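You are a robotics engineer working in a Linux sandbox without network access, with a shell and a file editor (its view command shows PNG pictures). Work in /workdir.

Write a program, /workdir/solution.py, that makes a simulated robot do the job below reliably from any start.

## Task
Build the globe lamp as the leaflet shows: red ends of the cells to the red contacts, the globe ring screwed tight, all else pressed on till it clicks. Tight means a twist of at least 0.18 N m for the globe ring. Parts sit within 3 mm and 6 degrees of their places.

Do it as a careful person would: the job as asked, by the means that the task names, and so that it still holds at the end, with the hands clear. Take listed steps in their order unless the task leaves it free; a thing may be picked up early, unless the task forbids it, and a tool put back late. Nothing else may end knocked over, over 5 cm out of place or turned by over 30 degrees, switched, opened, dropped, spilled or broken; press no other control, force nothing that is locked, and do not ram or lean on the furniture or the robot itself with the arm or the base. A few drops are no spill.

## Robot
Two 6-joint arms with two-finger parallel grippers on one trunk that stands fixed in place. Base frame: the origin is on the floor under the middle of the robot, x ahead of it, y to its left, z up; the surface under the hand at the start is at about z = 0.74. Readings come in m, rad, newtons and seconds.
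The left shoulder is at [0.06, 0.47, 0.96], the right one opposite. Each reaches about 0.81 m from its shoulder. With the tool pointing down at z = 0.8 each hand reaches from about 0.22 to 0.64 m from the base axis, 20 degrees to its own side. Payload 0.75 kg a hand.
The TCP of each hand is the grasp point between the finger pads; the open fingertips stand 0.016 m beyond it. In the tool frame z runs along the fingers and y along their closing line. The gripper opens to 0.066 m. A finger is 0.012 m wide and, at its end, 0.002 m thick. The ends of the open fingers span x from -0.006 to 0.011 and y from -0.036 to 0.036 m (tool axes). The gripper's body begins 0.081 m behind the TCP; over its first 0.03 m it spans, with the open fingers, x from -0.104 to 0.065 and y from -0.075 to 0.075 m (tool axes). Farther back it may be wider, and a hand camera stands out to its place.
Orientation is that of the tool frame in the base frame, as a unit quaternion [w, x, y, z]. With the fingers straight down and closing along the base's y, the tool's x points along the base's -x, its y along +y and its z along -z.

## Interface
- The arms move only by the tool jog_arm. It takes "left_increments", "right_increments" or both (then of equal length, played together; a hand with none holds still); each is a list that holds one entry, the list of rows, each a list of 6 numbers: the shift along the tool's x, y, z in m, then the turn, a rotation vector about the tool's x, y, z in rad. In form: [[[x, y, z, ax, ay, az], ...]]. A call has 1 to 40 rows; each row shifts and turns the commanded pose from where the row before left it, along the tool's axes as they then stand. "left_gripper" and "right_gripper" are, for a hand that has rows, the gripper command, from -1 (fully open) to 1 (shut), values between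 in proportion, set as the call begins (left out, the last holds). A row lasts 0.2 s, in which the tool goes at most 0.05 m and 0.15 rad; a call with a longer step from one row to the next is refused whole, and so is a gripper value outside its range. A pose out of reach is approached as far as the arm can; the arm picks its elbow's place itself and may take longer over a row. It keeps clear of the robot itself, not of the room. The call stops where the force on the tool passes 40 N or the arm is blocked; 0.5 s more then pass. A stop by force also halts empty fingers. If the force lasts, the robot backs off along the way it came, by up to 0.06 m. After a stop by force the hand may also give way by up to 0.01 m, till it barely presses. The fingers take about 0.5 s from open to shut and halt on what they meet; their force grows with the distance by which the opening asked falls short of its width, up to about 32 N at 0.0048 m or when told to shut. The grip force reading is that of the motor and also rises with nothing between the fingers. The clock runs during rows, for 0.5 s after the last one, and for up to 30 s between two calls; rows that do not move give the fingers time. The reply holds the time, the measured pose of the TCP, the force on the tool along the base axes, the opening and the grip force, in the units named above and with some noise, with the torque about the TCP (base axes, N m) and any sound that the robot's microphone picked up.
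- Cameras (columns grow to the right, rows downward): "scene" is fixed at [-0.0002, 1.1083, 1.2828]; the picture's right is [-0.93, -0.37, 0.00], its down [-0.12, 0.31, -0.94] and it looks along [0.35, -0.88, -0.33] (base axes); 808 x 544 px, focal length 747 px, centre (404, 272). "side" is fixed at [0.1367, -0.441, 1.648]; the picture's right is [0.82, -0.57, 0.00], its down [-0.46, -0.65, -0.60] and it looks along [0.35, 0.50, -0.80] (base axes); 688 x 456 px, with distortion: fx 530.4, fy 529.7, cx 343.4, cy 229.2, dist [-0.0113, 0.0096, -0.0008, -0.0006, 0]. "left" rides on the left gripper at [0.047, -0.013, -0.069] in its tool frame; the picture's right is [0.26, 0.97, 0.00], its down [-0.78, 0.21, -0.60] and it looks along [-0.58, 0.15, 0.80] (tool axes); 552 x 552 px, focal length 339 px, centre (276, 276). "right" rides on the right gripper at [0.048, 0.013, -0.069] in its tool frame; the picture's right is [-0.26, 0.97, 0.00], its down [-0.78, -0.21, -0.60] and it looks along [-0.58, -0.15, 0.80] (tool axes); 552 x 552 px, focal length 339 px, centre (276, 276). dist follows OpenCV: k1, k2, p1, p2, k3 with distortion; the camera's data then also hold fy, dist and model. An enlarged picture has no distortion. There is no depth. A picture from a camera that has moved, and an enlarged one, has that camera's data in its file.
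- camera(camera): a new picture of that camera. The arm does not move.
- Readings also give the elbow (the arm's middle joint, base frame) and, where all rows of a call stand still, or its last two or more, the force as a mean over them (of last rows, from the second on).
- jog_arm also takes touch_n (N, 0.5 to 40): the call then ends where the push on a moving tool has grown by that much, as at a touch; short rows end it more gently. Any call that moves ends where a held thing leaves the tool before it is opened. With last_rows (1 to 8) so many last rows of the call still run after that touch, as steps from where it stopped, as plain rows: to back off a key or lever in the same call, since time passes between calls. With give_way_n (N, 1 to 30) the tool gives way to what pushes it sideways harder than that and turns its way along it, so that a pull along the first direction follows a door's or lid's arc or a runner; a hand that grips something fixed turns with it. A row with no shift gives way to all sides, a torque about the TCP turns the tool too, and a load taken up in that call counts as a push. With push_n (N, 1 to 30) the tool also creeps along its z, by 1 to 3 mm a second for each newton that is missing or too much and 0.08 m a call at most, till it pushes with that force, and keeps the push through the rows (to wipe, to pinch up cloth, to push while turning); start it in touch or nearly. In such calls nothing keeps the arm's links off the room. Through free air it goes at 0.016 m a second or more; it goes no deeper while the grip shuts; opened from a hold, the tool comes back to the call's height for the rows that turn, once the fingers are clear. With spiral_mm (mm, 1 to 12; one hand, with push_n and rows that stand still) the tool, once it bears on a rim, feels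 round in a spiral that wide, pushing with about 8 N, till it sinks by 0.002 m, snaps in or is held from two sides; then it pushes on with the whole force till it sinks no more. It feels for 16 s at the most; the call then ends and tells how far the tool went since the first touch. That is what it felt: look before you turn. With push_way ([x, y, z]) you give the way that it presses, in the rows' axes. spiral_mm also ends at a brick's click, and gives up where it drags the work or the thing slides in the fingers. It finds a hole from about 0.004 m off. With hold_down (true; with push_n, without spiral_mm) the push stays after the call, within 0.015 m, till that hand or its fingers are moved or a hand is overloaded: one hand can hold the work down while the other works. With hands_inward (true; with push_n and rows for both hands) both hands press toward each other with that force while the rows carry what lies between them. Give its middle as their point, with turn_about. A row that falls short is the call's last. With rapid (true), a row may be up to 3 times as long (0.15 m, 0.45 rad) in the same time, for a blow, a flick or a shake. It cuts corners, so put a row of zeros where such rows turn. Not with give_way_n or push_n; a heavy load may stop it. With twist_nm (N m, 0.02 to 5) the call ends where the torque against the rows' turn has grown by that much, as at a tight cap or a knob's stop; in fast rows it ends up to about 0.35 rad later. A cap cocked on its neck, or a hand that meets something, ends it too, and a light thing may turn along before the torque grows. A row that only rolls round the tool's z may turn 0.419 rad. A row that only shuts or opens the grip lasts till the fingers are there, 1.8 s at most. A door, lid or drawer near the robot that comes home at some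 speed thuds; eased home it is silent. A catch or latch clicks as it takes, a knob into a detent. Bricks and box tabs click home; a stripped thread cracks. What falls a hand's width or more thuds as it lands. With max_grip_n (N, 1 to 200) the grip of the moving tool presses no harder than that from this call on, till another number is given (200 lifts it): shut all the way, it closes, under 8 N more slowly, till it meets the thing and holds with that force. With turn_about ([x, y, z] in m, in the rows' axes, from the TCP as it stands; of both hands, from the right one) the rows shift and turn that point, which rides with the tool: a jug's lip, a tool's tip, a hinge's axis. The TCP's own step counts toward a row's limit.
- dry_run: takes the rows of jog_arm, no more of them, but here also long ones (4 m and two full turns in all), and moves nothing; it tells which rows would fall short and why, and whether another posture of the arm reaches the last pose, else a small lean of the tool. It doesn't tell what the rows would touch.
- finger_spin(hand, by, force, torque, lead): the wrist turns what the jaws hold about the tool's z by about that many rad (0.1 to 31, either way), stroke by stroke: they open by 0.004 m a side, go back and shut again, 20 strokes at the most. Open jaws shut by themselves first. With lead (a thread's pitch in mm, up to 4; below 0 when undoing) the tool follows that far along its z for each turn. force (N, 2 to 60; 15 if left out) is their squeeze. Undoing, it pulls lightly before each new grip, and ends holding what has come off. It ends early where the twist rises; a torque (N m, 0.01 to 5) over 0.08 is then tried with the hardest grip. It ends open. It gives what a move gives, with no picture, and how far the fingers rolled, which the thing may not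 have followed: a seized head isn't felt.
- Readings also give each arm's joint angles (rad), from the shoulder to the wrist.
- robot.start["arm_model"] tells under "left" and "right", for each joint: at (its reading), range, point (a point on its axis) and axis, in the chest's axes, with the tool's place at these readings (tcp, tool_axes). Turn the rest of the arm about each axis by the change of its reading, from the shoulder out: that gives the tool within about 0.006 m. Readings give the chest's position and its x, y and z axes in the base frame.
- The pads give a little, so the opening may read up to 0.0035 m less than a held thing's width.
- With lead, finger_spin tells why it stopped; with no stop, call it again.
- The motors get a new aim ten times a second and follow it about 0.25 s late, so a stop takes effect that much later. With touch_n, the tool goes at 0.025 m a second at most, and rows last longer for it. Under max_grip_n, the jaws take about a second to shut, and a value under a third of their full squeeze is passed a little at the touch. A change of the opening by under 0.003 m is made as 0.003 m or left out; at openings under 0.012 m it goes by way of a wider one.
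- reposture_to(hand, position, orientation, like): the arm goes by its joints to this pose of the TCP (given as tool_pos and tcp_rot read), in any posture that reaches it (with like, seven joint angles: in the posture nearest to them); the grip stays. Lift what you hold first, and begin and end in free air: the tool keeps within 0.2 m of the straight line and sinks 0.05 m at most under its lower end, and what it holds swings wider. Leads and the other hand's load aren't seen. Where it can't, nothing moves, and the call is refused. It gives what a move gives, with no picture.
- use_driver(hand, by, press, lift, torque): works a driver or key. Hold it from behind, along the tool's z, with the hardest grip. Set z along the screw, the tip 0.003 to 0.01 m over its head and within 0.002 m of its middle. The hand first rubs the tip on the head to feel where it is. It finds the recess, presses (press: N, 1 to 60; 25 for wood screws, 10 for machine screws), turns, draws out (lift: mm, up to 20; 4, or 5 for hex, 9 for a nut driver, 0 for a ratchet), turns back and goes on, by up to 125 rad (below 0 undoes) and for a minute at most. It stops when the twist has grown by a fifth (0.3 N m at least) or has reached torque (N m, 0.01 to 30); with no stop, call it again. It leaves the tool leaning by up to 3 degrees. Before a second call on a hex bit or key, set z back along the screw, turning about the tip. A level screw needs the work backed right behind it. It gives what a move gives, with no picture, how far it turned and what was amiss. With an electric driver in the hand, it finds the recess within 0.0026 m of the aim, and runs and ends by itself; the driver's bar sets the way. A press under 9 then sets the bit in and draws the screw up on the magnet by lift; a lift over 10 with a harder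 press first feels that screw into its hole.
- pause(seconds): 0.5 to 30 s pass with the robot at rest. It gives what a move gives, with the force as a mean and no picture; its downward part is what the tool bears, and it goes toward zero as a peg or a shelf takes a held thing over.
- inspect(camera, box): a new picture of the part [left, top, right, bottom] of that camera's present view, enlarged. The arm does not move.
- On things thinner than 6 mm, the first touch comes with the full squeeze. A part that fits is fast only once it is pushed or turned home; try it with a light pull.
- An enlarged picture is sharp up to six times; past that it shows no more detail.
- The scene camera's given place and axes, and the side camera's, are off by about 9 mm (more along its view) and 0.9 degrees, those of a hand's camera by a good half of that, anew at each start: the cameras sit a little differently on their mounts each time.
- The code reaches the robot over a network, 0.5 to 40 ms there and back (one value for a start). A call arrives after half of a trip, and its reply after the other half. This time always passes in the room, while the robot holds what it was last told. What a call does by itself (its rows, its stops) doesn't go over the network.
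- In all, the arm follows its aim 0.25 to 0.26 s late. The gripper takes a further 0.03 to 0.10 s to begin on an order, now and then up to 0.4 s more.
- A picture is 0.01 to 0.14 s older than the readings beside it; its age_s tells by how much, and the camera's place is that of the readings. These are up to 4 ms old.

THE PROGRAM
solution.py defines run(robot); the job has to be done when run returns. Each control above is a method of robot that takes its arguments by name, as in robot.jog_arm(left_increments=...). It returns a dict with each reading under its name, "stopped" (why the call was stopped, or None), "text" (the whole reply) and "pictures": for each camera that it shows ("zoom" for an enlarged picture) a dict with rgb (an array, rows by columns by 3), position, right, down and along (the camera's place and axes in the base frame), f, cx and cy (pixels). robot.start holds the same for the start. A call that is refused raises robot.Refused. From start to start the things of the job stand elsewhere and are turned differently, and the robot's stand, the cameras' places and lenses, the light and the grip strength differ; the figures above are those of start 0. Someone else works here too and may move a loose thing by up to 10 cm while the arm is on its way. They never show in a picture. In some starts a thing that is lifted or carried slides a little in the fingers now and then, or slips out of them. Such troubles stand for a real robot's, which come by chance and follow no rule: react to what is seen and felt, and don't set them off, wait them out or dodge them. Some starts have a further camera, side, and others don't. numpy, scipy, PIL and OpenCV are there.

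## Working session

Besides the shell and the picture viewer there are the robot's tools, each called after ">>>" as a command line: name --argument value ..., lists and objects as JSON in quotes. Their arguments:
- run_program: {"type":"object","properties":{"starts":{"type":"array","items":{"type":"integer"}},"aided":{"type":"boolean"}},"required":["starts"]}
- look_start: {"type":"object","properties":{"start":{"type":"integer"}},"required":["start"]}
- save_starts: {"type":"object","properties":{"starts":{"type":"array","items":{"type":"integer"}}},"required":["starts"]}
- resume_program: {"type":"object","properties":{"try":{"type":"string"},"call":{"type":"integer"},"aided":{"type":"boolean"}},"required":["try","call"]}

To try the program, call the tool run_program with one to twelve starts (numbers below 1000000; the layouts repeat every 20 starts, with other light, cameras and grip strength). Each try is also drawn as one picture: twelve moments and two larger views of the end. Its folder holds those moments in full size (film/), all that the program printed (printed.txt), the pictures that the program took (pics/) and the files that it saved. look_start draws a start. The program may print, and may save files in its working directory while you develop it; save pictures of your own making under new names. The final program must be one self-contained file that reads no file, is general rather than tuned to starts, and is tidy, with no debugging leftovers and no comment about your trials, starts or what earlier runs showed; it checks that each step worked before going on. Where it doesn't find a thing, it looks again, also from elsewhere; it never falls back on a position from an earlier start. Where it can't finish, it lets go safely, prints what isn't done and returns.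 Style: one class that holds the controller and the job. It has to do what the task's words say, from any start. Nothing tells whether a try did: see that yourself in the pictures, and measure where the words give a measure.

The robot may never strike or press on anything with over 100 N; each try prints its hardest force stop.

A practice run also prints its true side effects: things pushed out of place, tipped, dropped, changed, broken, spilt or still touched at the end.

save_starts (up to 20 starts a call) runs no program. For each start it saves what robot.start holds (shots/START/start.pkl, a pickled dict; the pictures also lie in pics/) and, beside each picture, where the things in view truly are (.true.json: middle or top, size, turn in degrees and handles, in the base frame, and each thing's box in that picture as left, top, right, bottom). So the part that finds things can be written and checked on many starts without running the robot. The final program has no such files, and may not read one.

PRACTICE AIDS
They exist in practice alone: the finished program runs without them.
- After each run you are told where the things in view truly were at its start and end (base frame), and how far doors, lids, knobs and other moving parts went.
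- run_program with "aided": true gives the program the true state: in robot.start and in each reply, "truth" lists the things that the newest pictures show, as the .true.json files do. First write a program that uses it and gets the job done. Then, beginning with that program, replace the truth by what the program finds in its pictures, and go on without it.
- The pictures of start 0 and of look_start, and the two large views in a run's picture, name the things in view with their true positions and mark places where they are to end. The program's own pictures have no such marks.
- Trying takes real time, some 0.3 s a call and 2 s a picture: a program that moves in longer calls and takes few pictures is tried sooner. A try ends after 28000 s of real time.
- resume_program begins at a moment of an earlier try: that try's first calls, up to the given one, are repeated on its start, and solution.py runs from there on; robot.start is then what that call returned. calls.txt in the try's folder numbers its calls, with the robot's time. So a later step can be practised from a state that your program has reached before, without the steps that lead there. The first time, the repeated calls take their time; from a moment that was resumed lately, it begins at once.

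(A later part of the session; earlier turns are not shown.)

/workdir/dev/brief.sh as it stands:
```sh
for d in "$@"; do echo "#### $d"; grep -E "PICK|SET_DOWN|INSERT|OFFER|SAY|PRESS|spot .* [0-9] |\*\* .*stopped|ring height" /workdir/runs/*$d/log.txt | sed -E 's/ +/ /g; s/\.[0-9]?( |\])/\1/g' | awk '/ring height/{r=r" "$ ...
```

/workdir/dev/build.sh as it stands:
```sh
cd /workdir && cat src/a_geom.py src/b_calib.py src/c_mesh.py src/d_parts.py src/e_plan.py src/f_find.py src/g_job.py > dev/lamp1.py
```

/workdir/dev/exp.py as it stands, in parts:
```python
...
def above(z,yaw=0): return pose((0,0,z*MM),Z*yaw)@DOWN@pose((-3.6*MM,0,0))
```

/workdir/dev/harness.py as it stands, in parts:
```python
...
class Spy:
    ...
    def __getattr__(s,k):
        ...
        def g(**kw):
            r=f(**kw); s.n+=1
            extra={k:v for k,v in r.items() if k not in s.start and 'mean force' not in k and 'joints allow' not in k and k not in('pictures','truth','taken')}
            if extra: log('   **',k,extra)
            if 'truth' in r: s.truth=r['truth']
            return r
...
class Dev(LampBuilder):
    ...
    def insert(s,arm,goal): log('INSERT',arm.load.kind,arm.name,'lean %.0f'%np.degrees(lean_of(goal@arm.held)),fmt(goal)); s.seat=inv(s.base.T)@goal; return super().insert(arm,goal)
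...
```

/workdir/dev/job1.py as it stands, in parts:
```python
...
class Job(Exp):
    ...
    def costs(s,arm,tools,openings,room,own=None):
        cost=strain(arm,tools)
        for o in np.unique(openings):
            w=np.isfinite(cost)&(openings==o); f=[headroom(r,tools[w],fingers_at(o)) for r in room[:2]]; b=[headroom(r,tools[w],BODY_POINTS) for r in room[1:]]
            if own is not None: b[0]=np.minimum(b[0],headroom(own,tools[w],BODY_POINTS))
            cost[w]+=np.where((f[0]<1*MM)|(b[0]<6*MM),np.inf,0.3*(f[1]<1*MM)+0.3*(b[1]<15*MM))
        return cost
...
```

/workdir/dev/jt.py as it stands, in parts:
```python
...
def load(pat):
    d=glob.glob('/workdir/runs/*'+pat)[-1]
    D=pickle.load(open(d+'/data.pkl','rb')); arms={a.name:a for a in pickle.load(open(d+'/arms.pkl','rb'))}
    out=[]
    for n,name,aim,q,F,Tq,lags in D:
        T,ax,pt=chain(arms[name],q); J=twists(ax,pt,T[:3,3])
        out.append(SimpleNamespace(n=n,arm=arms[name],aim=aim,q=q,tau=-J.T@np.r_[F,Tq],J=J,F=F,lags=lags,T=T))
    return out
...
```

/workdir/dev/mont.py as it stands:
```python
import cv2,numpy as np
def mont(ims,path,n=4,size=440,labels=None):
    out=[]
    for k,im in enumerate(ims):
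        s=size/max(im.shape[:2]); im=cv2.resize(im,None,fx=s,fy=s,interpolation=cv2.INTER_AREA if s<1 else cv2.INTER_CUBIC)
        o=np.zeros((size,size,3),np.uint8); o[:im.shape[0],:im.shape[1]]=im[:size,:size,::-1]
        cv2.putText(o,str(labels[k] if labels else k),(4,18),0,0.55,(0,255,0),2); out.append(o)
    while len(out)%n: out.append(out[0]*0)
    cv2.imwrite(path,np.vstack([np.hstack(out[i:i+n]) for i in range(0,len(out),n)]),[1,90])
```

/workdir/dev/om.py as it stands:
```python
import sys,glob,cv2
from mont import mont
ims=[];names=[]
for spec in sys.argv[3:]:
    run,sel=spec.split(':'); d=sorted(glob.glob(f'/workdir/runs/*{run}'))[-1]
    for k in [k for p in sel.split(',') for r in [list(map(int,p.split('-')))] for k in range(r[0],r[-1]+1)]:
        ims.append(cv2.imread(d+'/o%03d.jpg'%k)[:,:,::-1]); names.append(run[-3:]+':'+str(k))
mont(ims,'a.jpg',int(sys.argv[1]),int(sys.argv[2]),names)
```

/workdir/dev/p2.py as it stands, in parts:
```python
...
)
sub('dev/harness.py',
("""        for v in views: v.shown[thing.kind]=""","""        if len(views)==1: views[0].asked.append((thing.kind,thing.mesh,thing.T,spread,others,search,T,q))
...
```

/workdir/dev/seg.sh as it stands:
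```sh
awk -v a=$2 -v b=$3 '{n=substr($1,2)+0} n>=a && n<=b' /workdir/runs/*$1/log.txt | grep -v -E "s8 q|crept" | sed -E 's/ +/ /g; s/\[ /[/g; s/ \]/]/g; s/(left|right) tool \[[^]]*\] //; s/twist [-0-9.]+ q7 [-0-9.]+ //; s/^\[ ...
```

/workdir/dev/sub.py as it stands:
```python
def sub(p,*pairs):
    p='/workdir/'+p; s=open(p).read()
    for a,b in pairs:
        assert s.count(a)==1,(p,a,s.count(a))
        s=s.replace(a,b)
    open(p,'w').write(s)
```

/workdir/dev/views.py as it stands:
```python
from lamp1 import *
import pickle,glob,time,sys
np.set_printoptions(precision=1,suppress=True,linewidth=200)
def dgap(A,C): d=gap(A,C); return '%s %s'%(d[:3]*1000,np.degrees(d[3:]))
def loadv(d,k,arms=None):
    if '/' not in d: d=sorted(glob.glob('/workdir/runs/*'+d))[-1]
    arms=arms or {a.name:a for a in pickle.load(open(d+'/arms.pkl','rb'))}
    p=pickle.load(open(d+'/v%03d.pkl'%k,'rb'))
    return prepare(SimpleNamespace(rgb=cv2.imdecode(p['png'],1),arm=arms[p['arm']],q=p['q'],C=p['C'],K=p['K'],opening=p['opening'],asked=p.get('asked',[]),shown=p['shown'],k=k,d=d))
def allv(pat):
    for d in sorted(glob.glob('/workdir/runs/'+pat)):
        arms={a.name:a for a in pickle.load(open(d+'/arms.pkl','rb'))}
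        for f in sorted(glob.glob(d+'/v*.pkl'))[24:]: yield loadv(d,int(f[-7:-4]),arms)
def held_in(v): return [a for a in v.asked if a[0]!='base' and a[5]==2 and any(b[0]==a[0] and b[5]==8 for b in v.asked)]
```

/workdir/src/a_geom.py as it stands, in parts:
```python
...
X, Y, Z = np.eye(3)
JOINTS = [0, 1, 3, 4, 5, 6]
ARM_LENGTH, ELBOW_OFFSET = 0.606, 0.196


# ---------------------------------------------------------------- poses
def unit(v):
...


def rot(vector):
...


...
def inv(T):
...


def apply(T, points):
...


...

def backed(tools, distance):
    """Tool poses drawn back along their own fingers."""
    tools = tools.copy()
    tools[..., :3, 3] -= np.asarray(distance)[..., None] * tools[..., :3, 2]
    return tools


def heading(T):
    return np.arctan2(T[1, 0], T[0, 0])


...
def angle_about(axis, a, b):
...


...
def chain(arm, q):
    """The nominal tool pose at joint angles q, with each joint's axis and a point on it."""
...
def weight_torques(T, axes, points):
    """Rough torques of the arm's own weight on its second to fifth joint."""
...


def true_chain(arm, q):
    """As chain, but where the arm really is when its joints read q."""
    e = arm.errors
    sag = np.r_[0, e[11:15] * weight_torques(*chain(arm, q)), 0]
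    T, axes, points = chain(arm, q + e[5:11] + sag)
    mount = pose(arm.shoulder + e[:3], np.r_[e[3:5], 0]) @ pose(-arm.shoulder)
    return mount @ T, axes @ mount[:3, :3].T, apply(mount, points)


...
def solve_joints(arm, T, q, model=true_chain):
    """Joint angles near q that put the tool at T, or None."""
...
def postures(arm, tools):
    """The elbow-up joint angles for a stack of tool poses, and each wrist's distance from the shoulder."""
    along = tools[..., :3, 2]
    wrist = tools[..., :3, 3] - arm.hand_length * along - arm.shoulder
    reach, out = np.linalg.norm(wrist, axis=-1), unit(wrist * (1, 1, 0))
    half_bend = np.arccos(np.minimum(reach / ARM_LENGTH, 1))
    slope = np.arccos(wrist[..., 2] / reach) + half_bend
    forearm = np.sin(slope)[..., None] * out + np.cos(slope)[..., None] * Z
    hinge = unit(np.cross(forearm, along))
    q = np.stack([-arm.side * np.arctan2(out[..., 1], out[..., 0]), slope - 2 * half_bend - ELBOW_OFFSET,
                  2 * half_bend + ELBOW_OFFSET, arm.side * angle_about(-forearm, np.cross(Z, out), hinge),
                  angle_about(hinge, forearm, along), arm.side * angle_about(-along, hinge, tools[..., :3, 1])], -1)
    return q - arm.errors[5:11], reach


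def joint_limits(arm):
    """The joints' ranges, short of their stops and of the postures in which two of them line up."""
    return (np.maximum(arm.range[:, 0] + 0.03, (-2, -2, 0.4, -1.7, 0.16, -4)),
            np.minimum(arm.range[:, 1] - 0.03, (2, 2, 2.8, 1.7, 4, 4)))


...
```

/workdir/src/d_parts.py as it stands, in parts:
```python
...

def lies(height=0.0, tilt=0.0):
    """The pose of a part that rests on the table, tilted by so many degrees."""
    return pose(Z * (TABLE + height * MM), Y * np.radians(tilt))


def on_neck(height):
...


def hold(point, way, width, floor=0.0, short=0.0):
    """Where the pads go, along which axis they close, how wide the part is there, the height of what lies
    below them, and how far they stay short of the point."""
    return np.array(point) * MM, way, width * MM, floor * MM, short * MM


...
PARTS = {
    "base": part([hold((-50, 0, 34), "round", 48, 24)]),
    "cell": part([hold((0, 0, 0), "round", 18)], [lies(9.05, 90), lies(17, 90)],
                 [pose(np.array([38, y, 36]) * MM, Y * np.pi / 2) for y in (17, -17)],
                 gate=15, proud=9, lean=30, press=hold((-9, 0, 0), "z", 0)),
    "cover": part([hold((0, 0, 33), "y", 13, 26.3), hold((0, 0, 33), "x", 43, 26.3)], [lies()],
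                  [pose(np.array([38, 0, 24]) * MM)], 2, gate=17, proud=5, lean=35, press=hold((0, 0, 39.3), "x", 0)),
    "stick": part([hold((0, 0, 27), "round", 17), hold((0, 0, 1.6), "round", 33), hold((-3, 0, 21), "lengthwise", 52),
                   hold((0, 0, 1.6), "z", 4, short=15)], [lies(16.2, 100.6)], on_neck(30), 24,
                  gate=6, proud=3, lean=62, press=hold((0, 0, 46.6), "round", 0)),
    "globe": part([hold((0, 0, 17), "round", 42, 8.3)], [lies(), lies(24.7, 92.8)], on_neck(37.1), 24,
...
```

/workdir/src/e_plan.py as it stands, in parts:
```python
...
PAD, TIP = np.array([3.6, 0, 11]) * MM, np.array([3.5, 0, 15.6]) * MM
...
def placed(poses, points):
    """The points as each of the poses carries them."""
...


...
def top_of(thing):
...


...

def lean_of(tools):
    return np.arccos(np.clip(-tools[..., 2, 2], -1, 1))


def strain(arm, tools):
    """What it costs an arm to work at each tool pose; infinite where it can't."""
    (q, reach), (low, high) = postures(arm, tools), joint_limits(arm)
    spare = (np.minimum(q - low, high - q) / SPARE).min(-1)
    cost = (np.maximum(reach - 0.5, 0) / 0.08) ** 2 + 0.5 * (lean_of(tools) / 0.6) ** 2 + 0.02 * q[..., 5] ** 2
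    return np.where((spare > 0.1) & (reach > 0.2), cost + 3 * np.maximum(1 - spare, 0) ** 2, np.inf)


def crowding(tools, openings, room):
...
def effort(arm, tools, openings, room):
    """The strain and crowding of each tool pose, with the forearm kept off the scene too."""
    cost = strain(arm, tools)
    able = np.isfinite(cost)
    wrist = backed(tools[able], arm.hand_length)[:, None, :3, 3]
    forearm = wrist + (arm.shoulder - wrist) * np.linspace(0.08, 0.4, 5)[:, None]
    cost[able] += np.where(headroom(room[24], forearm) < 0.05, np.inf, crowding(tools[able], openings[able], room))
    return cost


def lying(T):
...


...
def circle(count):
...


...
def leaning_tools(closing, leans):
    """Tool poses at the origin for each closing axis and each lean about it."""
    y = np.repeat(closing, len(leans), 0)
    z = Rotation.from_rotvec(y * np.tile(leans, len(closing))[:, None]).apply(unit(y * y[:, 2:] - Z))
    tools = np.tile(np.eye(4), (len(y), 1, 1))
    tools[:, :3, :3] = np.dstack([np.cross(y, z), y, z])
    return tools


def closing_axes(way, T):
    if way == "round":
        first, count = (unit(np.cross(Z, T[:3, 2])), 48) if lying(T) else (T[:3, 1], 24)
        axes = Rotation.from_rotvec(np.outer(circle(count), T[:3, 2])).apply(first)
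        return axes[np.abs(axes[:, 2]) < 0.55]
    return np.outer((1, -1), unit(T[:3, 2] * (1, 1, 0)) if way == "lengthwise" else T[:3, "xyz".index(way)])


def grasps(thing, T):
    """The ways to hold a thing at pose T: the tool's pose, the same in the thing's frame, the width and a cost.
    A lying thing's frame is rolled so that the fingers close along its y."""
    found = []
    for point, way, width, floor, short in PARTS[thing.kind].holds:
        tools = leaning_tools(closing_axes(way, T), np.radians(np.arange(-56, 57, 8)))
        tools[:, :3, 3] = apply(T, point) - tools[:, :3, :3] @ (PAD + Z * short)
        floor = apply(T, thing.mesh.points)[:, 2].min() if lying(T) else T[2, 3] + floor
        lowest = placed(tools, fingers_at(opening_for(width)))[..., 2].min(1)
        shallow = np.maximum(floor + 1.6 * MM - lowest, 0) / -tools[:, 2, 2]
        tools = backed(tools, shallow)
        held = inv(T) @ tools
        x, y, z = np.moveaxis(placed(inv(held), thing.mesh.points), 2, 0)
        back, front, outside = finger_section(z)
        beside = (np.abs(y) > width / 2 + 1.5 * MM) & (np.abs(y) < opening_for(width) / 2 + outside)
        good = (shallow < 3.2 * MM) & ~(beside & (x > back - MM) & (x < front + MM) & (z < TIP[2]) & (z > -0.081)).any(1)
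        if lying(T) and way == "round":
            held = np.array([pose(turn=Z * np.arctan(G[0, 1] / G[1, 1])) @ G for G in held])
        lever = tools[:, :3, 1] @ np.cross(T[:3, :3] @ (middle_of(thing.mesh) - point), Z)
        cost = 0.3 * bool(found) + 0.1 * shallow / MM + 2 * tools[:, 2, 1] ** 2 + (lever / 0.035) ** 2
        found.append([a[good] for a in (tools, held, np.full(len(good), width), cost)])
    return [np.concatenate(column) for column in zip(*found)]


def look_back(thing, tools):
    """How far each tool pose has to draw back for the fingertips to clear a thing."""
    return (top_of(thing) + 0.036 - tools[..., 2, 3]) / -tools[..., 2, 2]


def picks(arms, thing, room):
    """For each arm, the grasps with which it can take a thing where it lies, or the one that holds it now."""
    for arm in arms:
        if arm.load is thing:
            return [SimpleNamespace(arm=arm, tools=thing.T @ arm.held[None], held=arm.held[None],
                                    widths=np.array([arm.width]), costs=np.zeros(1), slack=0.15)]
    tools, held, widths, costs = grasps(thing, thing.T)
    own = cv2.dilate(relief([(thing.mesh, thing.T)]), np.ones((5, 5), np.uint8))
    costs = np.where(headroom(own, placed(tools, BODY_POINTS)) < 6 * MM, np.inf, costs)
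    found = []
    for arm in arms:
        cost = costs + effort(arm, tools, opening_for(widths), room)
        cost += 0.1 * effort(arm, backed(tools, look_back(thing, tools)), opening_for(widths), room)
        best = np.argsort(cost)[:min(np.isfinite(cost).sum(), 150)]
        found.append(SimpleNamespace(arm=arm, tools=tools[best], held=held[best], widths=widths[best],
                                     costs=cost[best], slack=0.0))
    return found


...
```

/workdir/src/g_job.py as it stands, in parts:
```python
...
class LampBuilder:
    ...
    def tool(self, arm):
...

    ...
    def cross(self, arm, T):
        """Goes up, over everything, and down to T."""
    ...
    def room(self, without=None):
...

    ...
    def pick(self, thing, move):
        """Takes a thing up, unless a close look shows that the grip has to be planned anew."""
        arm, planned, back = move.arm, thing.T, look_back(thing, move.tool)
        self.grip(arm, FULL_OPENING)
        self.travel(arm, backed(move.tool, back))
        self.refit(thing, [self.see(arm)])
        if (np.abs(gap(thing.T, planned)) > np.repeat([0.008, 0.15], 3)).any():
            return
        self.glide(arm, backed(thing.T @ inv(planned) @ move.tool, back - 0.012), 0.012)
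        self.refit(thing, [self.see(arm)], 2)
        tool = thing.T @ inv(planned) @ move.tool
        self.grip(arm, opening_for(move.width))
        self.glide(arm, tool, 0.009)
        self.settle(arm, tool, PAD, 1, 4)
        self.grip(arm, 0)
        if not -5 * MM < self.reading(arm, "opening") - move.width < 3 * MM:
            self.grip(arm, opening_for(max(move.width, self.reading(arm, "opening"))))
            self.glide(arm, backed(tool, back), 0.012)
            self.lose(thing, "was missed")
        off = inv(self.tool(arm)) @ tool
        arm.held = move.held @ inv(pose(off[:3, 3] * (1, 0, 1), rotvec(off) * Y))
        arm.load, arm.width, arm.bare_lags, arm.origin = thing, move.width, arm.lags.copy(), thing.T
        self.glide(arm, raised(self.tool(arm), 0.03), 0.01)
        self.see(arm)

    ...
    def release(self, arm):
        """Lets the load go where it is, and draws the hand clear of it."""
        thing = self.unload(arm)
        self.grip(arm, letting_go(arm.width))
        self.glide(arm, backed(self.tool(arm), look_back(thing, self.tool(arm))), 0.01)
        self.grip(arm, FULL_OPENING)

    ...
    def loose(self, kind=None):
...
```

View /workdir/dev/a.jpg

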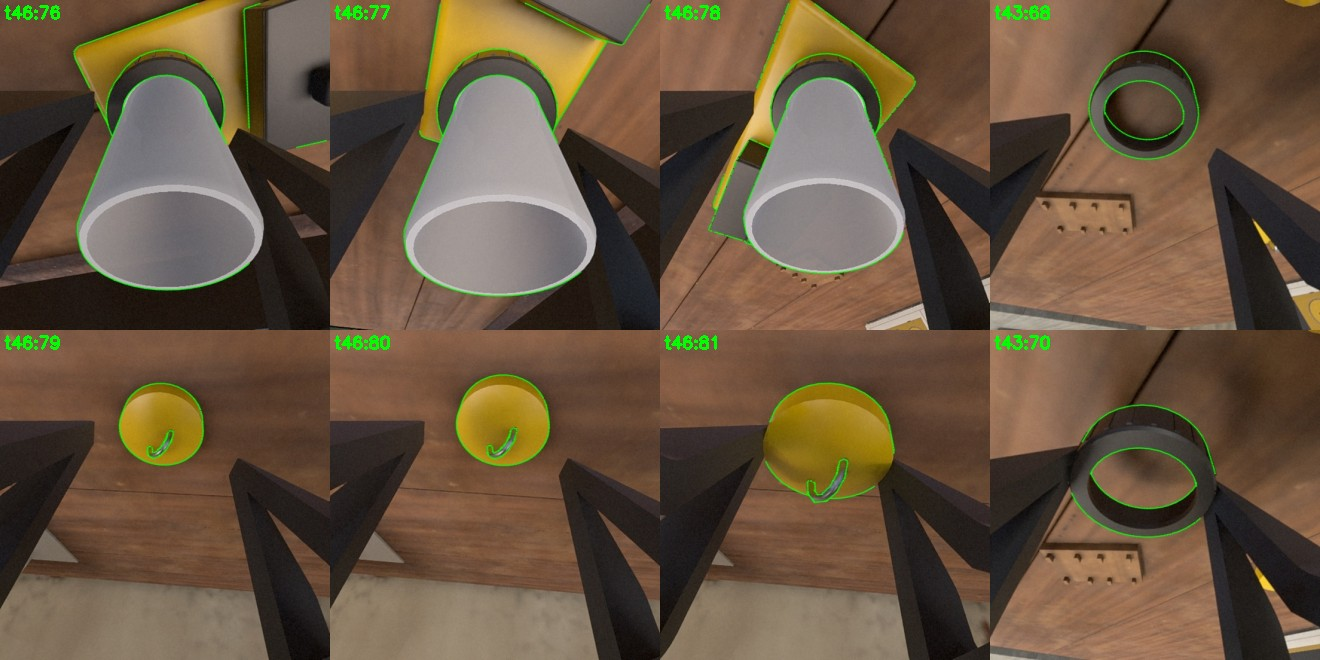

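```bash
cd /workdir/dev; python3 - <<'E'
from sub import sub
sub('src/a_geom.py',('''def heading(T):''','''def lean_of(tools):
    return np.arccos(np.clip(-tools[..., 2, 2], -1, 1))


def lifted(tools, height):
    """Tool poses that are a height higher: back along their fingers, or straight up where those lean far."""
    way, tools = np.where(lean_of(tools)[..., None] > 0.9, -Z, tools[..., :3, 2]), tools.copy()
    tools[..., :3, 3] += way * (height / way[..., 2])[..., None]
    return tools


def heading(T):'''),('''def backed(tools, distance):
    """Tool poses drawn back along their own fingers."""
    tools = tools.copy()
    tools[..., :3, 3] -= np.asarray(distance)[..., None] * tools[..., :3, 2]
    return tools


''',''),('arm.range[:, 1] - 0.03, (2, 2, 2.8, 1.7, 4, 4)','arm.range[:, 1] - (0.03, 0.01, 0.03, 0.03, 0.03, 0.03), (2, 2, 2.8, 1.7, 4, 4)'))
sub('src/e_plan.py',('''def lean_of(tools):
    return np.arccos(np.clip(-tools[..., 2, 2], -1, 1))


''',''),('''    wrist = backed(tools[able], arm.hand_length)[:, None, :3, 3]''','''    wrist = placed(tools[able], -Z[None] * arm.hand_length)'''),
('''        tools = backed(tools, shallow)
''','''        tools[:, :3, 3] -= shallow[:, None] * tools[:, :3, 2]
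'''),('''    """How far each tool pose has to draw back for the fingertips to clear a thing."""
    return (top_of(thing) + 0.036 - tools[..., 2, 3]) / -tools[..., 2, 2]''','''    """The tool poses, lifted till the fingertips clear a thing."""
    return lifted(tools, top_of(thing) + spare + TIP[2] - tools[..., 2, 3])'''),('def look_back(thing, tools):','def above(thing, tools, spare=0.02):'),
('backed(tools, look_back(thing, tools))','above(thing, tools)'),
('''    if way == "round":
        first''','''    if way is ROUND:
        first'''),('''unit(T[:3, 2] * (1, 1, 0)) if way == "lengthwise" else T[:3, "xyz".index(way)])''','''T[:3, :3] @ unit(np.array(way)))'''),('lying(T) and way == "round"','lying(T) and way is ROUND'),
('''        axes = Rotation.from_rotvec(np.outer(circle(count), T[:3, 2])).apply(first)
        return axes[np.abs(axes[:, 2]) < 0.55]
    return np.outer((1, -1), T[:3, :3] @ unit(np.array(way)))''','''        axes = Rotation.from_rotvec(np.outer(circle(count), T[:3, 2])).apply(first)
    else:
        axes = np.outer((1, -1), T[:3, :3] @ unit(np.array(way)))
    return axes[np.abs(axes[:, 2]) < 0.55]'''),
('''    z = Rotation.from_rotvec(y * np.tile(leans, len(closing))[:, None]).apply(unit(y * y[:, 2:] - Z))
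''','''    down, leans = unit(y * y[:, 2:] - Z), np.tile(leans, len(closing))[:, None]
    z = down * np.cos(leans) + np.cross(y, down) * np.sin(leans)
'''))
sub('src/d_parts.py',('''hold((0, 0, 1.6), "round", 33), hold((-3, 0, 21), "lengthwise", 52),
                   hold((0, 0, 1.6), "z", 4, short=15)], [lies(16.2, 100.6)], on_neck(30), 24,
''','''hold((0, 0, 1.6), "round", 33), hold((0, 0, 1.6), "z", 4, short=15),
                   *[hold((-2, -6 * slant, 22), (-0.187, slant, 1), 52) for slant in (0, -0.45, 0.45, -0.75, 0.75)]],
                  [lies(16.2, 100.6)], on_neck(30), 24,
'''),('''def lies(height''','''ROUND = None


def lies(height'''),('''along which axis they close, how wide''','''along which axis they close (any, if ROUND), how wide'''))
import re
p='/workdir/src/d_parts.py'; s=open(p).read(); s=s.replace('"round"','ROUND').replace('"x"','X').replace('"y"','Y').replace('"z"','Z').replace('}\n\n\nROUND','}\nROUND'); open(p,'w').write(s)
sub('src/g_job.py',('''        arm, planned, back = move.arm, thing.T, look_back(thing, move.tool)''','''        arm, planned = move.arm, thing.T'''),
('backed(move.tool, back)','above(thing, move.tool)'),('backed(thing.T @ inv(planned) @ move.tool, back - 0.012)','above(thing, thing.T @ inv(planned) @ move.tool, 0.009)'),
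('backed(tool, back)','above(thing, tool)'),('backed(self.tool(arm), look_back(thing, self.tool(arm)))','above(thing, self.tool(arm))'))
E
sh build.sh; cat > t16.py <<'E'
from views import *
S=pickle.load(open('../runs/029_start33/state198.pkl','rb')); B=LampBuilder.__new__(LampBuilder); vars(B).update(S)
st=B.loose('stick')[0]; arm=B.arms[1]; room=B.room(st); print(arm.range.T.tolist(),arm.hand_length)
for point,way,w,_,_ in PARTS['stick'].holds[3:]:
    a=unit(np.array(way)); d=(st.mesh.points-point)@a; print(way,(st.T[:3,:3]@a)[2].round(2),d.min()*1000,d.max()*1000,(apply(st.T,st.mesh.points[[d.argmin(),d.argmax()]])-apply(st.T,point))@np.array([np.cross(Z,st.T[:3,:3]@a),Z]).T*1000)
np.set_printoptions(precision=2)
for f in ['../runs/029_start33/arms.pkl']+sorted(glob.glob('../runs/03[01]*/arms.pkl')+glob.glob('../runs/02[69]*/arms.pkl')):
    arm.errors=pickle.load(open(f,'rb'))[1].errors
    o=picks(B.arms,st,room)[1]; print(f[12:19],len(o.costs),*([o.costs[0].round(1),o.widths[0],np.degrees(lean_of(o.tools[0])).round(),postures(arm,o.tools[0])[0],solve_joints(arm,o.tools[0],postures(arm,o.tools[0])[0])] if len(o.costs) else []))
E
python3 t16.py
```

```text
[[-3.05433, -1.81514, 0.03491, -3.05433, -1.8326, -3.05433], [3.05433, 1.22173, 3.10669, 3.05433, 2.19911, 3.05433]] 0.1997200290406548
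(-0.187, 0, 1) 0.0 -27.120977872355898 25.026386074703645 [[ 0.  -0.4]
 [ 0.   0.1]]
(-0.187, -0.45, 1) 0.0 -26.216017853061313 25.756893987593823 [[ 1.7 -5. ]
 [ 2.  -3.6]]
(-0.187, 0.45, 1) 0.0 -26.216017853061313 25.756893987593823 [[-1.6 -5.1]
 [-1.9 -3.6]]
(-0.187, -0.75, 1) -0.0 -25.090137594126276 25.87330052175529 [[-4.2 -1.5]
 [ 5.5 -5. ]]
(-0.187, 0.75, 1) 0.0 -25.090137594126276 25.87330052175529 [[ 4.2 -1.6]
 [-5.5 -4.9]]
start33 0
start30 2 3.4 0.052000000000000005 48.0 [ 0.64  1.17  0.83 -0.02  0.32  0.07] [ 0.64  1.17  0.82 -0.01  0.32  0.07]
start31 1 3.7 0.052000000000000005 48.0 [ 0.66  1.17  0.84 -0.08  0.35  0.  ] [ 0.66  1.18  0.82 -0.11  0.35  0.02]
start32 0
start33 0
start33 0
start34 2 3.4 0.052000000000000005 48.0 [ 0.64  1.17  0.82 -0.03  0.33  0.04] [ 0.64  1.17  0.83 -0.03  0.32  0.04]
start35 1 4.6 0.052000000000000005 48.0 [ 0.7   1.2   0.76 -0.53  0.39  0.68] [ 0.7   1.2   0.76 -0.54  0.39  0.69]
start36 1 4.4 0.052000000000000005 48.0 [ 0.7   1.19  0.77 -0.51  0.41  0.63] [ 0.71  1.22  0.72 -0.49  0.43  0.61]
start40 1 4.8 0.052000000000000005 48.0 [ 0.71  1.2   0.77 -0.58  0.41  0.64] [ 0.71  1.2   0.77 -0.59  0.41  0.65]
start44 0
start34 2 3.4 0.052000000000000005 48.0 [ 0.64  1.17  0.82 -0.03  0.33  0.04] [ 0.64  1.17  0.83 -0.03  0.32  0.04]
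start43 1 4.8 0.052000000000000005 48.0 [ 0.7   1.2   0.76 -0.52  0.39  0.68] [ 0.7   1.21  0.75 -0.52  0.39  0.68]
start44 0
start45 1 3.5 0.052000000000000005 48.0 [ 0.65  1.17  0.83 -0.06  0.32  0.1 ] [ 0.65  1.16  0.85 -0.08  0.31  0.12]
start46 1 4.8 0.052000000000000005 48.0 [ 0.69  1.2   0.76 -0.46  0.41  0.68] [ 0.68  1.21  0.74 -0.44  0.42  0.66]
start47 1 3.5 0.052000000000000005 48.0 [ 0.64  1.17  0.84 -0.01  0.34  0.01] [ 0.64  1.18  0.81 -0.01  0.35  0.  ]
```

```bash
cd /workdir/dev; python3 - <<'E'
from sub import sub
sub('src/a_geom.py',('''    along = tools[..., :3, 2]
    wrist = tools[..., :3, 3] - arm.hand_length * along - arm.shoulder
''','''    e = arm.errors
    mount = rot(np.r_[e[3:5], 0])
    closing, along = tools[..., :3, 1] @ mount, tools[..., :3, 2] @ mount
    wrist = (tools[..., :3, 3] - arm.shoulder - e[:3]) @ mount - arm.hand_length * along
'''),('angle_about(-along, hinge, tools[..., :3, 1])','angle_about(-along, hinge, closing)'),
('''    return q - arm.errors[5:11], reach''','''    return q - e[5:11] - np.r_[0, e[11:15] * STRETCHED_TORQUES, 0], reach'''),
('''ARM_LENGTH, ELBOW_OFFSET = 0.606, 0.196
''','''ARM_LENGTH, ELBOW_OFFSET = 0.606, 0.196
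STRETCHED_TORQUES = np.array([9.0, 3.3, 0, 0.5])
'''))
sub('src/e_plan.py',('np.radians(np.arange(-56, 57, 8))','np.radians(np.arange(-56, 57, 8 if way is ROUND else 4))'))
E
sh build.sh; cat > t16.py <<'E'
from views import *
S=pickle.load(open('../runs/029_start33/state198.pkl','rb')); B=LampBuilder.__new__(LampBuilder); vars(B).update(S)
st=B.loose('stick')[0]; arm=B.arms[1]; room=B.room(st)
np.set_printoptions(precision=3); print(weight_torques(*chain(arm,np.array([0.64,1.17,0.82,0,0.3,0]))))
tools,held,w,c=grasps(st,st.T)
for f in sorted(glob.glob('../runs/031*/arms.pkl')+glob.glob('../runs/026*/arms.pkl')+glob.glob('../runs/029*[560]/arms.pkl')):
    arm.errors=pickle.load(open(f,'rb'))[1].errors; q=postures(arm,tools)[0]; k=np.where((q[:,4]>0.18)&(abs(q[:,3])<1.6)&(abs(q[:,5])<2),q[:,1],9).argmin()
    o=picks(B.arms,st,room)[1]; print(f[12:19],len(o.costs),o.costs[:1],w[k].round(3),np.degrees(lean_of(tools[k])).round(),q[k][1:5],solve_joints(arm,tools[k],q[k])[1:5])
E
python3 t16.py
```

```text
[9.261 3.646 0.    0.564]
start30 4 [3.45] 0.052 52.0 [ 1.147  0.908 -0.018  0.192] [ 1.152  0.906 -0.018  0.191]
start31 3 [3.628] 0.052 52.0 [ 1.153  0.907 -0.134  0.218] [ 1.158  0.904 -0.135  0.217]
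start32 3 [3.86] 0.052 56.0 [ 1.16   0.954 -1.28   0.23 ] [ 1.164  0.953 -1.297  0.229]
start33 1 [4.557] 0.052 56.0 [ 1.173  0.927 -1.254  0.253] [ 1.178  0.926 -1.269  0.252]
start35 3 [3.937] 0.052 56.0 [ 1.161  0.946 -1.269  0.228] [ 1.165  0.945 -1.286  0.227]
start36 2 [4.721] 0.052 52.0 [ 1.157  0.886 -0.003  0.187] [ 1.162  0.884 -0.004  0.185]
start40 3 [3.993] 0.052 56.0 [ 1.162  0.952 -1.315  0.25 ] [ 1.167  0.951 -1.331  0.25 ]
start34 5 [3.298] 0.052 52.0 [ 1.145  0.917 -0.044  0.192] [ 1.15   0.915 -0.044  0.19 ]
start43 1 [4.182] 0.052 56.0 [ 1.166  0.934 -1.232  0.229] [ 1.17   0.933 -1.247  0.228]
start44 1 [4.339] 0.052 56.0 [ 1.168  0.932 -1.234  0.239] [ 1.172  0.931 -1.25   0.237]
start45 5 [3.16] 0.052 52.0 [ 1.14   0.928 -0.101  0.183] [ 1.145  0.926 -0.102  0.181]
start46 1 [4.254] 0.052 56.0 [ 1.166  0.932 -1.144  0.244] [ 1.17   0.931 -1.159  0.243]
start47 3 [3.737] 0.052 52.0 [ 1.153  0.894 -0.021  0.219] [ 1.158  0.892 -0.022  0.218]
```

```bash
cd /workdir/dev; python3 - <<'E'
from sub import sub
sub('src/a_geom.py',('arm.range[:, 1] - (0.03, 0.01, 0.03, 0.03, 0.03, 0.03)','arm.range[:, 1] - 0.02'),('arm.range[:, 0] + 0.03','arm.range[:, 0] + 0.02'))
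sub('dev/harness.py',("and k not in('pictures','truth','taken')","and k not in('pictures','truth','taken','stops so far')"))
E
sh build.sh; cat > ../solution.py <<'E'
import sys; sys.path.insert(0,'/workdir/dev')
import harness
def run(robot): harness.run(robot,'/workdir/runs/029_start33/state198.pkl',4)
E
```

```text
(no output)
```

>>> resume_program --try "029_start33" --call 198

```text
start 33: the program ran to its end; ended at 1661 s after 603 calls; force stops 0; side effects: none; picture: runs/032_start33/film.png
truly, at the start (base frame, m): lamp base middle [0.546, 0.041, 0.761], turned -98.0 degrees; lamp globe middle [0.639, 0.365, 0.78], turned 78.0 degrees; lamp cell middle [0.394, -0.151, 0.757], turned -68.0 degrees; lamp cell middle [0.435, -0.135, 0.757], turned -68.0 degrees; cell cover middle [0.517, -0.365, 0.759], turned -68.0 degrees; light stick middle [0.649, -0.035, 0.753], turned -50.0 degrees; globe ring middle [0.365, 0.16, 0.749], turned 13.0 degrees; lamp hat middle [0.424, 0.017, 0.756], turned -63.0 degrees; cell rest middle [0.413, -0.144, 0.746], turned -68.0 degrees; wooden ring middle [0.449, 0.205, 0.745], turned -86.0 degrees
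truly, at the end (base frame, m): lamp base middle [0.309, 0.007, 0.761], turned -90.0 degrees; lamp globe middle [0.31, 0.056, 0.817], turned 22.0 degrees; lamp cell middle [0.293, -0.031, 0.776], turned -90.0 degrees; lamp cell middle [0.327, -0.031, 0.776], turned -91.0 degrees; cell cover middle [0.31, -0.031, 0.784], turned 90.0 degrees; light stick middle [0.31, 0.056, 0.791], turned -71.0 degrees; globe ring middle [0.31, 0.057, 0.779], turned 10.0 degrees; lamp hat middle [0.299, 0.503, 0.756], turned -15.0 degrees; wooden ring middle [0.449, 0.205, 0.745], turned -86.0 degrees
Trouble: the hat slipped out of the fingers
Trouble: the hat is nowhere to be seen
Trouble: the hat is nowhere to be seen
Trouble: the hat is nowhere to be seen
Trouble: the hat is nowhere to be seen
Trouble: the hat is nowhere to be seen
Trouble: the hat is nowhere to be seen
Not done: the hat
calls 603 pics 234 real 2279 cpu 150 rss 341
```

```bash
cd /workdir/dev; sh brief.sh 032_start33 | head -24; grep -n "hat" ../runs/032_start33/log.txt | sed -E 's/ +/ /g' | head -22 | cut -c1-170
```

```text
#### 032_start33
[1 339] PICK stick right cost 11 w 52 lean 52>52 [647 -14 16] tilt 100 yaw -89 -> [ 610 -125 16] tilt 100 yaw -120.0
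[12 358] SET_DOWN stick right lean 52 [ 610 -125 16] tilt 100 yaw -120.0
[20 378] PICK stick right cost 3 w 17 lean 48>53 [ 614 -126 17] tilt 100 yaw -121 -> [312 50 30] tilt 0 yaw 119.6
[30 396] INSERT stick right lean 53 [312 50 30] tilt 0 yaw 119.6
[62 442] OFFER -0 clicked
[67 450] PICK globe left cost 0 w 42 lean 16>15 [636 366 0] tilt 0 yaw 8 -> [310 55 37] tilt 0 yaw -44.3
[80 471] INSERT globe left lean 16 [310 55 37] tilt 0 yaw -44.3
[102 504] OFFER 0 
[108 517] PICK ring left cost 0 w 58 lean 8>8 [362 160 0] tilt 0 yaw -171 -> [310 55 35] tilt 0 yaw -164.3
[118 528] INSERT ring left lean 7 [310 55 35] tilt 0 yaw -164.3
[142 566] OFFER 0 
  ring heights  37 36 35 35 33 33 31 31
[216 731] ** jog_arm {'stopped in row 29 (left hand)': 'the torque grew by the amount asked; the commanded pose is now the measured one'}
  ring heights  30
[232 758] PICK hat left cost 0 w 54 lean 8>8 [421 17 -0 ] tilt 0 yaw -64 -> [306 54 108] tilt 0 yaw -88.6
[242 772] INSERT hat left lean 8 [306 54 108] tilt 0 yaw -88.6
[276 816] ** jog_arm {'stopped in row 2 (left hand)': 'the held thing left the tool; the commanded pose is now the measured one'}
[276 818] SAY Trouble: the hat slipped out of the fingers
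[284 841] spot hat 3 LOST
[296 872] spot hat 8 LOST
[330 961] SAY Trouble: the hat is nowhere to be seen
[338 982] spot hat 3 LOST
[350 1012] spot hat 8 LOST
199:[232 758] ========== mount ('hat',) checkpoint 232
200:[232 758] PICK hat left cost 0.8 w 54 lean 8>8 [421.3 17.7 -0. ] tilt 0.4 yaw -64.4 -> [306.6 54.6 108.9] tilt 0.2 yaw -88.6
201:[235 762] match hat pic [86] s6 q 0.95 col 0.95 [-0.6 0.1 -0.8] [0. 0. 0.7]
202:[237 765] match hat pic [87] s2 q 0.95 col 0.95 [ 0.3 -0.2 0.6] [-0. 0. -1.6]
205:[242 772] match hat pic [88] s2 q 0.89 col 0.96 [ 0.9 -1.2 0.3] [ 0.2 -0. -1.8]
206:[242 772] match hat pic [88] s8 q 0.88 col 0.96 [ 0.9 -1.2 0.3] [-0. -0.1 -1.5]
207:[242 772] INSERT hat left lean 8 [306.6 54.6 108.9] tilt 0.2 yaw -88.6
208:[244 779] match hat pic [89] s2 q 0.89 col 0.95 [ 0. -0. -0.1] [-0.2 -0. -0.9]
209:[244 779] match hat pic [89] s8 q 0.88 col 0.95 [ 0. -0. -0.1] [-0.2 0. -0.8]
211:[247 786] match hat pic [90] s2 q 0.89 col 0.95 [ 0. -0. -0.] [ 0. -0. -0.4]
212:[247 786] match hat pic [90] s8 q 0.90 col 0.95 [-0. 0. 0.] [ 0.1 -0. -0.3]
240:[276 818] LOSE hat slipped out of the fingers
241:[276 818] SAY Trouble: the hat slipped out of the fingers
243:[284 841] spot hat 3 LOST
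245:[296 872] spot hat 8 LOST
255:[330 961] spot hat 24 LOST
256:[330 961] SAY Trouble: the hat is nowhere to be seen
257:[338 982] spot hat 3 LOST
261:[350 1012] spot hat 8 LOST
267:[384 1100] spot hat 24 LOST
268:[384 1100] SAY Trouble: the hat is nowhere to be seen
269:[392 1121] spot hat 3 LOST
```

View /workdir/runs/032_start33/film.png

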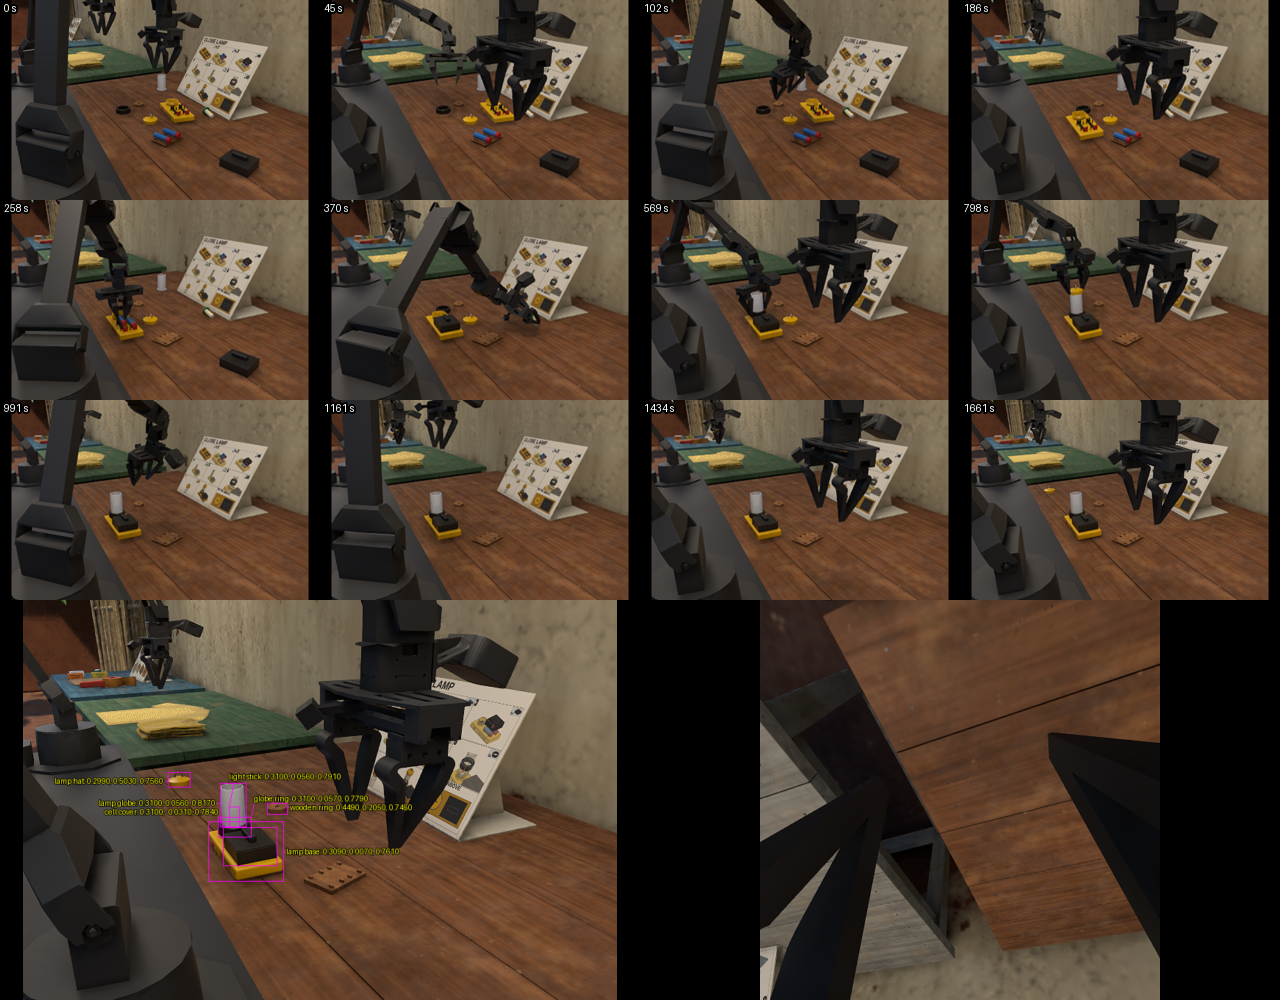

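```bash
cd /workdir/dev; sh seg.sh 032_start33 247 278 | cut -c1-130; python3 om.py 4 300 032_start33:88 032_start33:90-92
```

```text
247 match hat pic [90] s2 q 0.89 col 0.95 [0. -0. -0.] [0. -0. -0.4]
247 match base pic [90] s2 q 0.52 col 0.62 [-0.6 0.1 -0.4] [-0. -0. -0.2]
252 settle 4 [0.4 -0. 0.3] [-0.4 -0.2 0.1]
252 bear 34 F [2. -2.9 -7.7] open 53.0 [0.4 -0. 11.3] [-0.4 -0.2 0.1]
253 . F [0.1 1.6 3.9] open 53.0 [0.3 -0.2 11.1] [-0.4 -0.2 0.1]
254 . F [-6.3 11.9 2.1] open 53.0 [-1. 0.9 9.2] [0. 0.1 0.2]
255 . F [-3.1 4.5 9.3] open 53.0 [0. -1. 9.1] [-0.4 -0.2 -0.2]
256 . F [-3.7 6.7 3.1] open 53.0 [-0.1 -0.6 9.1] [-0.3 -0.2 -0.]
257 . F [-3.1 5.7 7.9] open 52.8 [-0.2 -0.6 9.] [-0.2 -0.3 0.3]
258 . F [-3.2 3.9 7.3] open 53.0 [-1.8 1.7 3.8] [0.8 0.2 0.2]
259 . F [-4.2 3. 15.6] open 52.6 [-2.4 1.3 1.7] [0.9 0.2 -0.2]
260 . F [-6.3 5.2 17.9] open 52.5 [-2.1 0.4 1.1] [0.7 0.2 -0.2]
261 . F [-2.5 -1.6 15.3] open 52.6 [-0.8 -0.9 0.7] [0.3 -0.1 -0.2]
262 . F [-4.2 -1.8 19.4] open 52.3 [-0.8 -1.9 -0.1] [-0.1 -0. -0.]
263 . F [-4.4 -2.5 17.6] open 52.3 [-0.8 -1.9 -0.3] [-0.1 0.1 -0.]
264 . F [-6.6 0.5 16.6] open 52.3 [-0.8 -1.8 -0.3] [-0.1 0.1 -0.]
265 . F [-10.6 4.6 13.4] open 52.3 [-0.9 -1.6 -0.3] [0.2 0.3 -0.]
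266 . F [-4.3 -4.7 17.4] open 52.3 [-0.8 -1.7 -0.3] [0.2 0.3 -0.]
267 . F [1.3 -15.4 7.8] open 52.3 [-0.5 0.2 0.3] [-0.1 -0.2 0.1]
268 . F [-3.2 -8.3 8.] open 52.3 [-0.5 0.2 0.2] [-0.2 -0.3 0.]
269 . F [-5.4 -5.8 11.7] open 52.3 [-1.3 0.9 -0.1] [0.1 -0.1 -0.]
270 . F [-2.3 -11.3 15.9] open 52.3 [-0.8 0.6 -0.2] [0. -0.3 -0.2]
271 . F [0.6 -15.5 19.6] open 52.3 [-0.9 0.6 -0.4] [-0.1 -0.3 -0.2]
272 . F [-4.2 -6.5 17.1] open 52.3 [-0.8 0.6 -0.6] [-0.2 -0.4 -0.2]
273 . F [-2.3 -10. 22.2] open 52.3 [-0.8 0.5 -0.7] [-0.2 -0.5 -0.]
274 . F [-3.3 -8.3 21.1] open 52.3 [-1. 0.6 -0.7] [-0.2 -0.4 0.]
275 . F [-2.5 -9.2 23.1] open 52.2 [-1.2 0.8 -1.5] [-0.2 -0.4 -0.1]
276 ** jog_arm {'stopped in row 2 (left hand)': 'the held thing left the tool; the commanded pose is now the measured one'}
276 LOSE hat slipped out of the fingers
276 SAY Trouble: the hat slipped out of the fingers
```

View /workdir/dev/a.jpg

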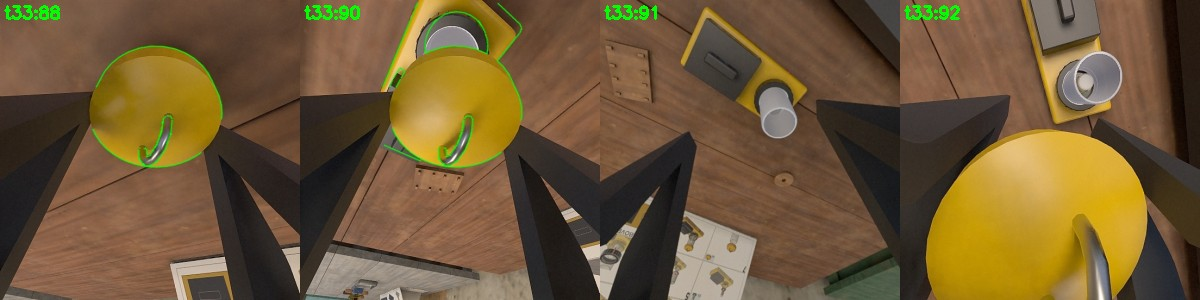

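```bash
cd /workdir/dev; python3 om.py 3 440 032_start33:85 032_start33:89-90; sh seg.sh 032_start33 229 246 | grep -v " \. " | cut -c1-130; grep -h -A8 "INSERT hat" ../runs/031*/log.txt ../runs/029*/log.txt| grep "match base" | sed -E 's/ +/ /g' | cut -c1-100
```

```text
230 match ring pic [85] s2 q 0.82 col 0.81 [0.1 0.3 -1.4] [-0.5 0.1 -0.1]
230 ring height 30.5 base [307.7 5. 0.] tilt 0.2 yaw -88.6
232 ========== mount ('hat',) checkpoint 232
232 PICK hat left cost 0.8 w 54 lean 8>8 [421.3 17.7 -0.] tilt 0.4 yaw -64.4 -> [306.6 54.6 108.9] tilt 0.2 yaw -88.6
235 match hat pic [86] s6 q 0.95 col 0.95 [-0.6 0.1 -0.8] [0. 0. 0.7]
237 match hat pic [87] s2 q 0.95 col 0.95 [0.3 -0.2 0.6] [-0. 0. -1.6]
239 settle 0 [0.6 -1. -0.9] [-0. 0. 0.1]
240 shut F [-4.6 5.8 4.3] open 53.0
242 match hat pic [88] s2 q 0.89 col 0.96 [0.9 -1.2 0.3] [0.2 -0. -1.8]
242 INSERT hat left lean 8 [306.6 54.6 108.9] tilt 0.2 yaw -88.6
244 match hat pic [89] s2 q 0.89 col 0.95 [0. -0. -0.1] [-0.2 -0. -0.9]
244 match base pic [89] s6 q 0.50 col 0.62 [0.8 5.8 -0.4] [-0. 0. 0.5]
[437 793] match base pic [91] s6 q 0.68 col 0.77 [0.2 0.3 0.1] [-0. -0. 0.1]
[440 799] match base pic [92] s2 q 0.58 col 0.78 [ 1.8 -1.5 0.4] [ 0. 0. -1.4]
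[435 825] match base pic [92] s6 q 0.67 col 0.85 [ 0.7 -0.2 0.1] [-0. -0. -0.1]
[438 831] match base pic [93] s2 q 0.68 col 0.85 [-0. -0.1 -0. ] [-0. -0. 0.1]
[446 797] match base pic [87] s6 q 0.66 col 0.86 [-0.3 0.3 -0.7] [0. 0. 0.1]
[449 804] match base pic [88] s2 q 0.60 col 0.83 [-3.6 0.1 -0.1] [ 0. -0. 0.3]
[457 855] match base pic [102] s6 q 0.55 col 0.80 [-1.3 -3. -0.2] [-0. 0. -0.8]
[460 860] match base pic [103] s2 q 0.66 col 0.82 [ 0.4 -1.9 -0.1] [0. 0. 0.1]
[408 734] match base pic [82] s6 q 0.82 col 0.83 [ 0.2 -0.2 0.2] [-0.1 -0. 0.3]
[411 740] match base pic [83] s2 q 0.77 col 0.80 [-0.1 -0.2 -0. ] [-0. -0. 0.1]
[451 760] match base pic [92] s6 q 0.81 col 0.88 [-0.2 -0.5 -0.2] [ 0. 0. -0.1]
[454 764] match base pic [93] s2 q 0.77 col 0.86 [-0.2 0.3 -0.3] [-0. -0. -0.1]
[463 795] match base pic [91] s6 q 0.87 col 0.91 [ 0.9 0.8 -0.5] [0.1 0.1 0.1]
[466 798] match base pic [92] s2 q 0.76 col 0.86 [0.2 0. 0. ] [0. 0. 0.1]
[438 757] match base pic [88] s6 q 0.68 col 0.86 [ 0.2 0. -0.2] [ 0. 0. -0.7]
[441 761] match base pic [89] s2 q 0.67 col 0.84 [ 0.4 -0.1 0.1] [0. 0. 0.6]
```

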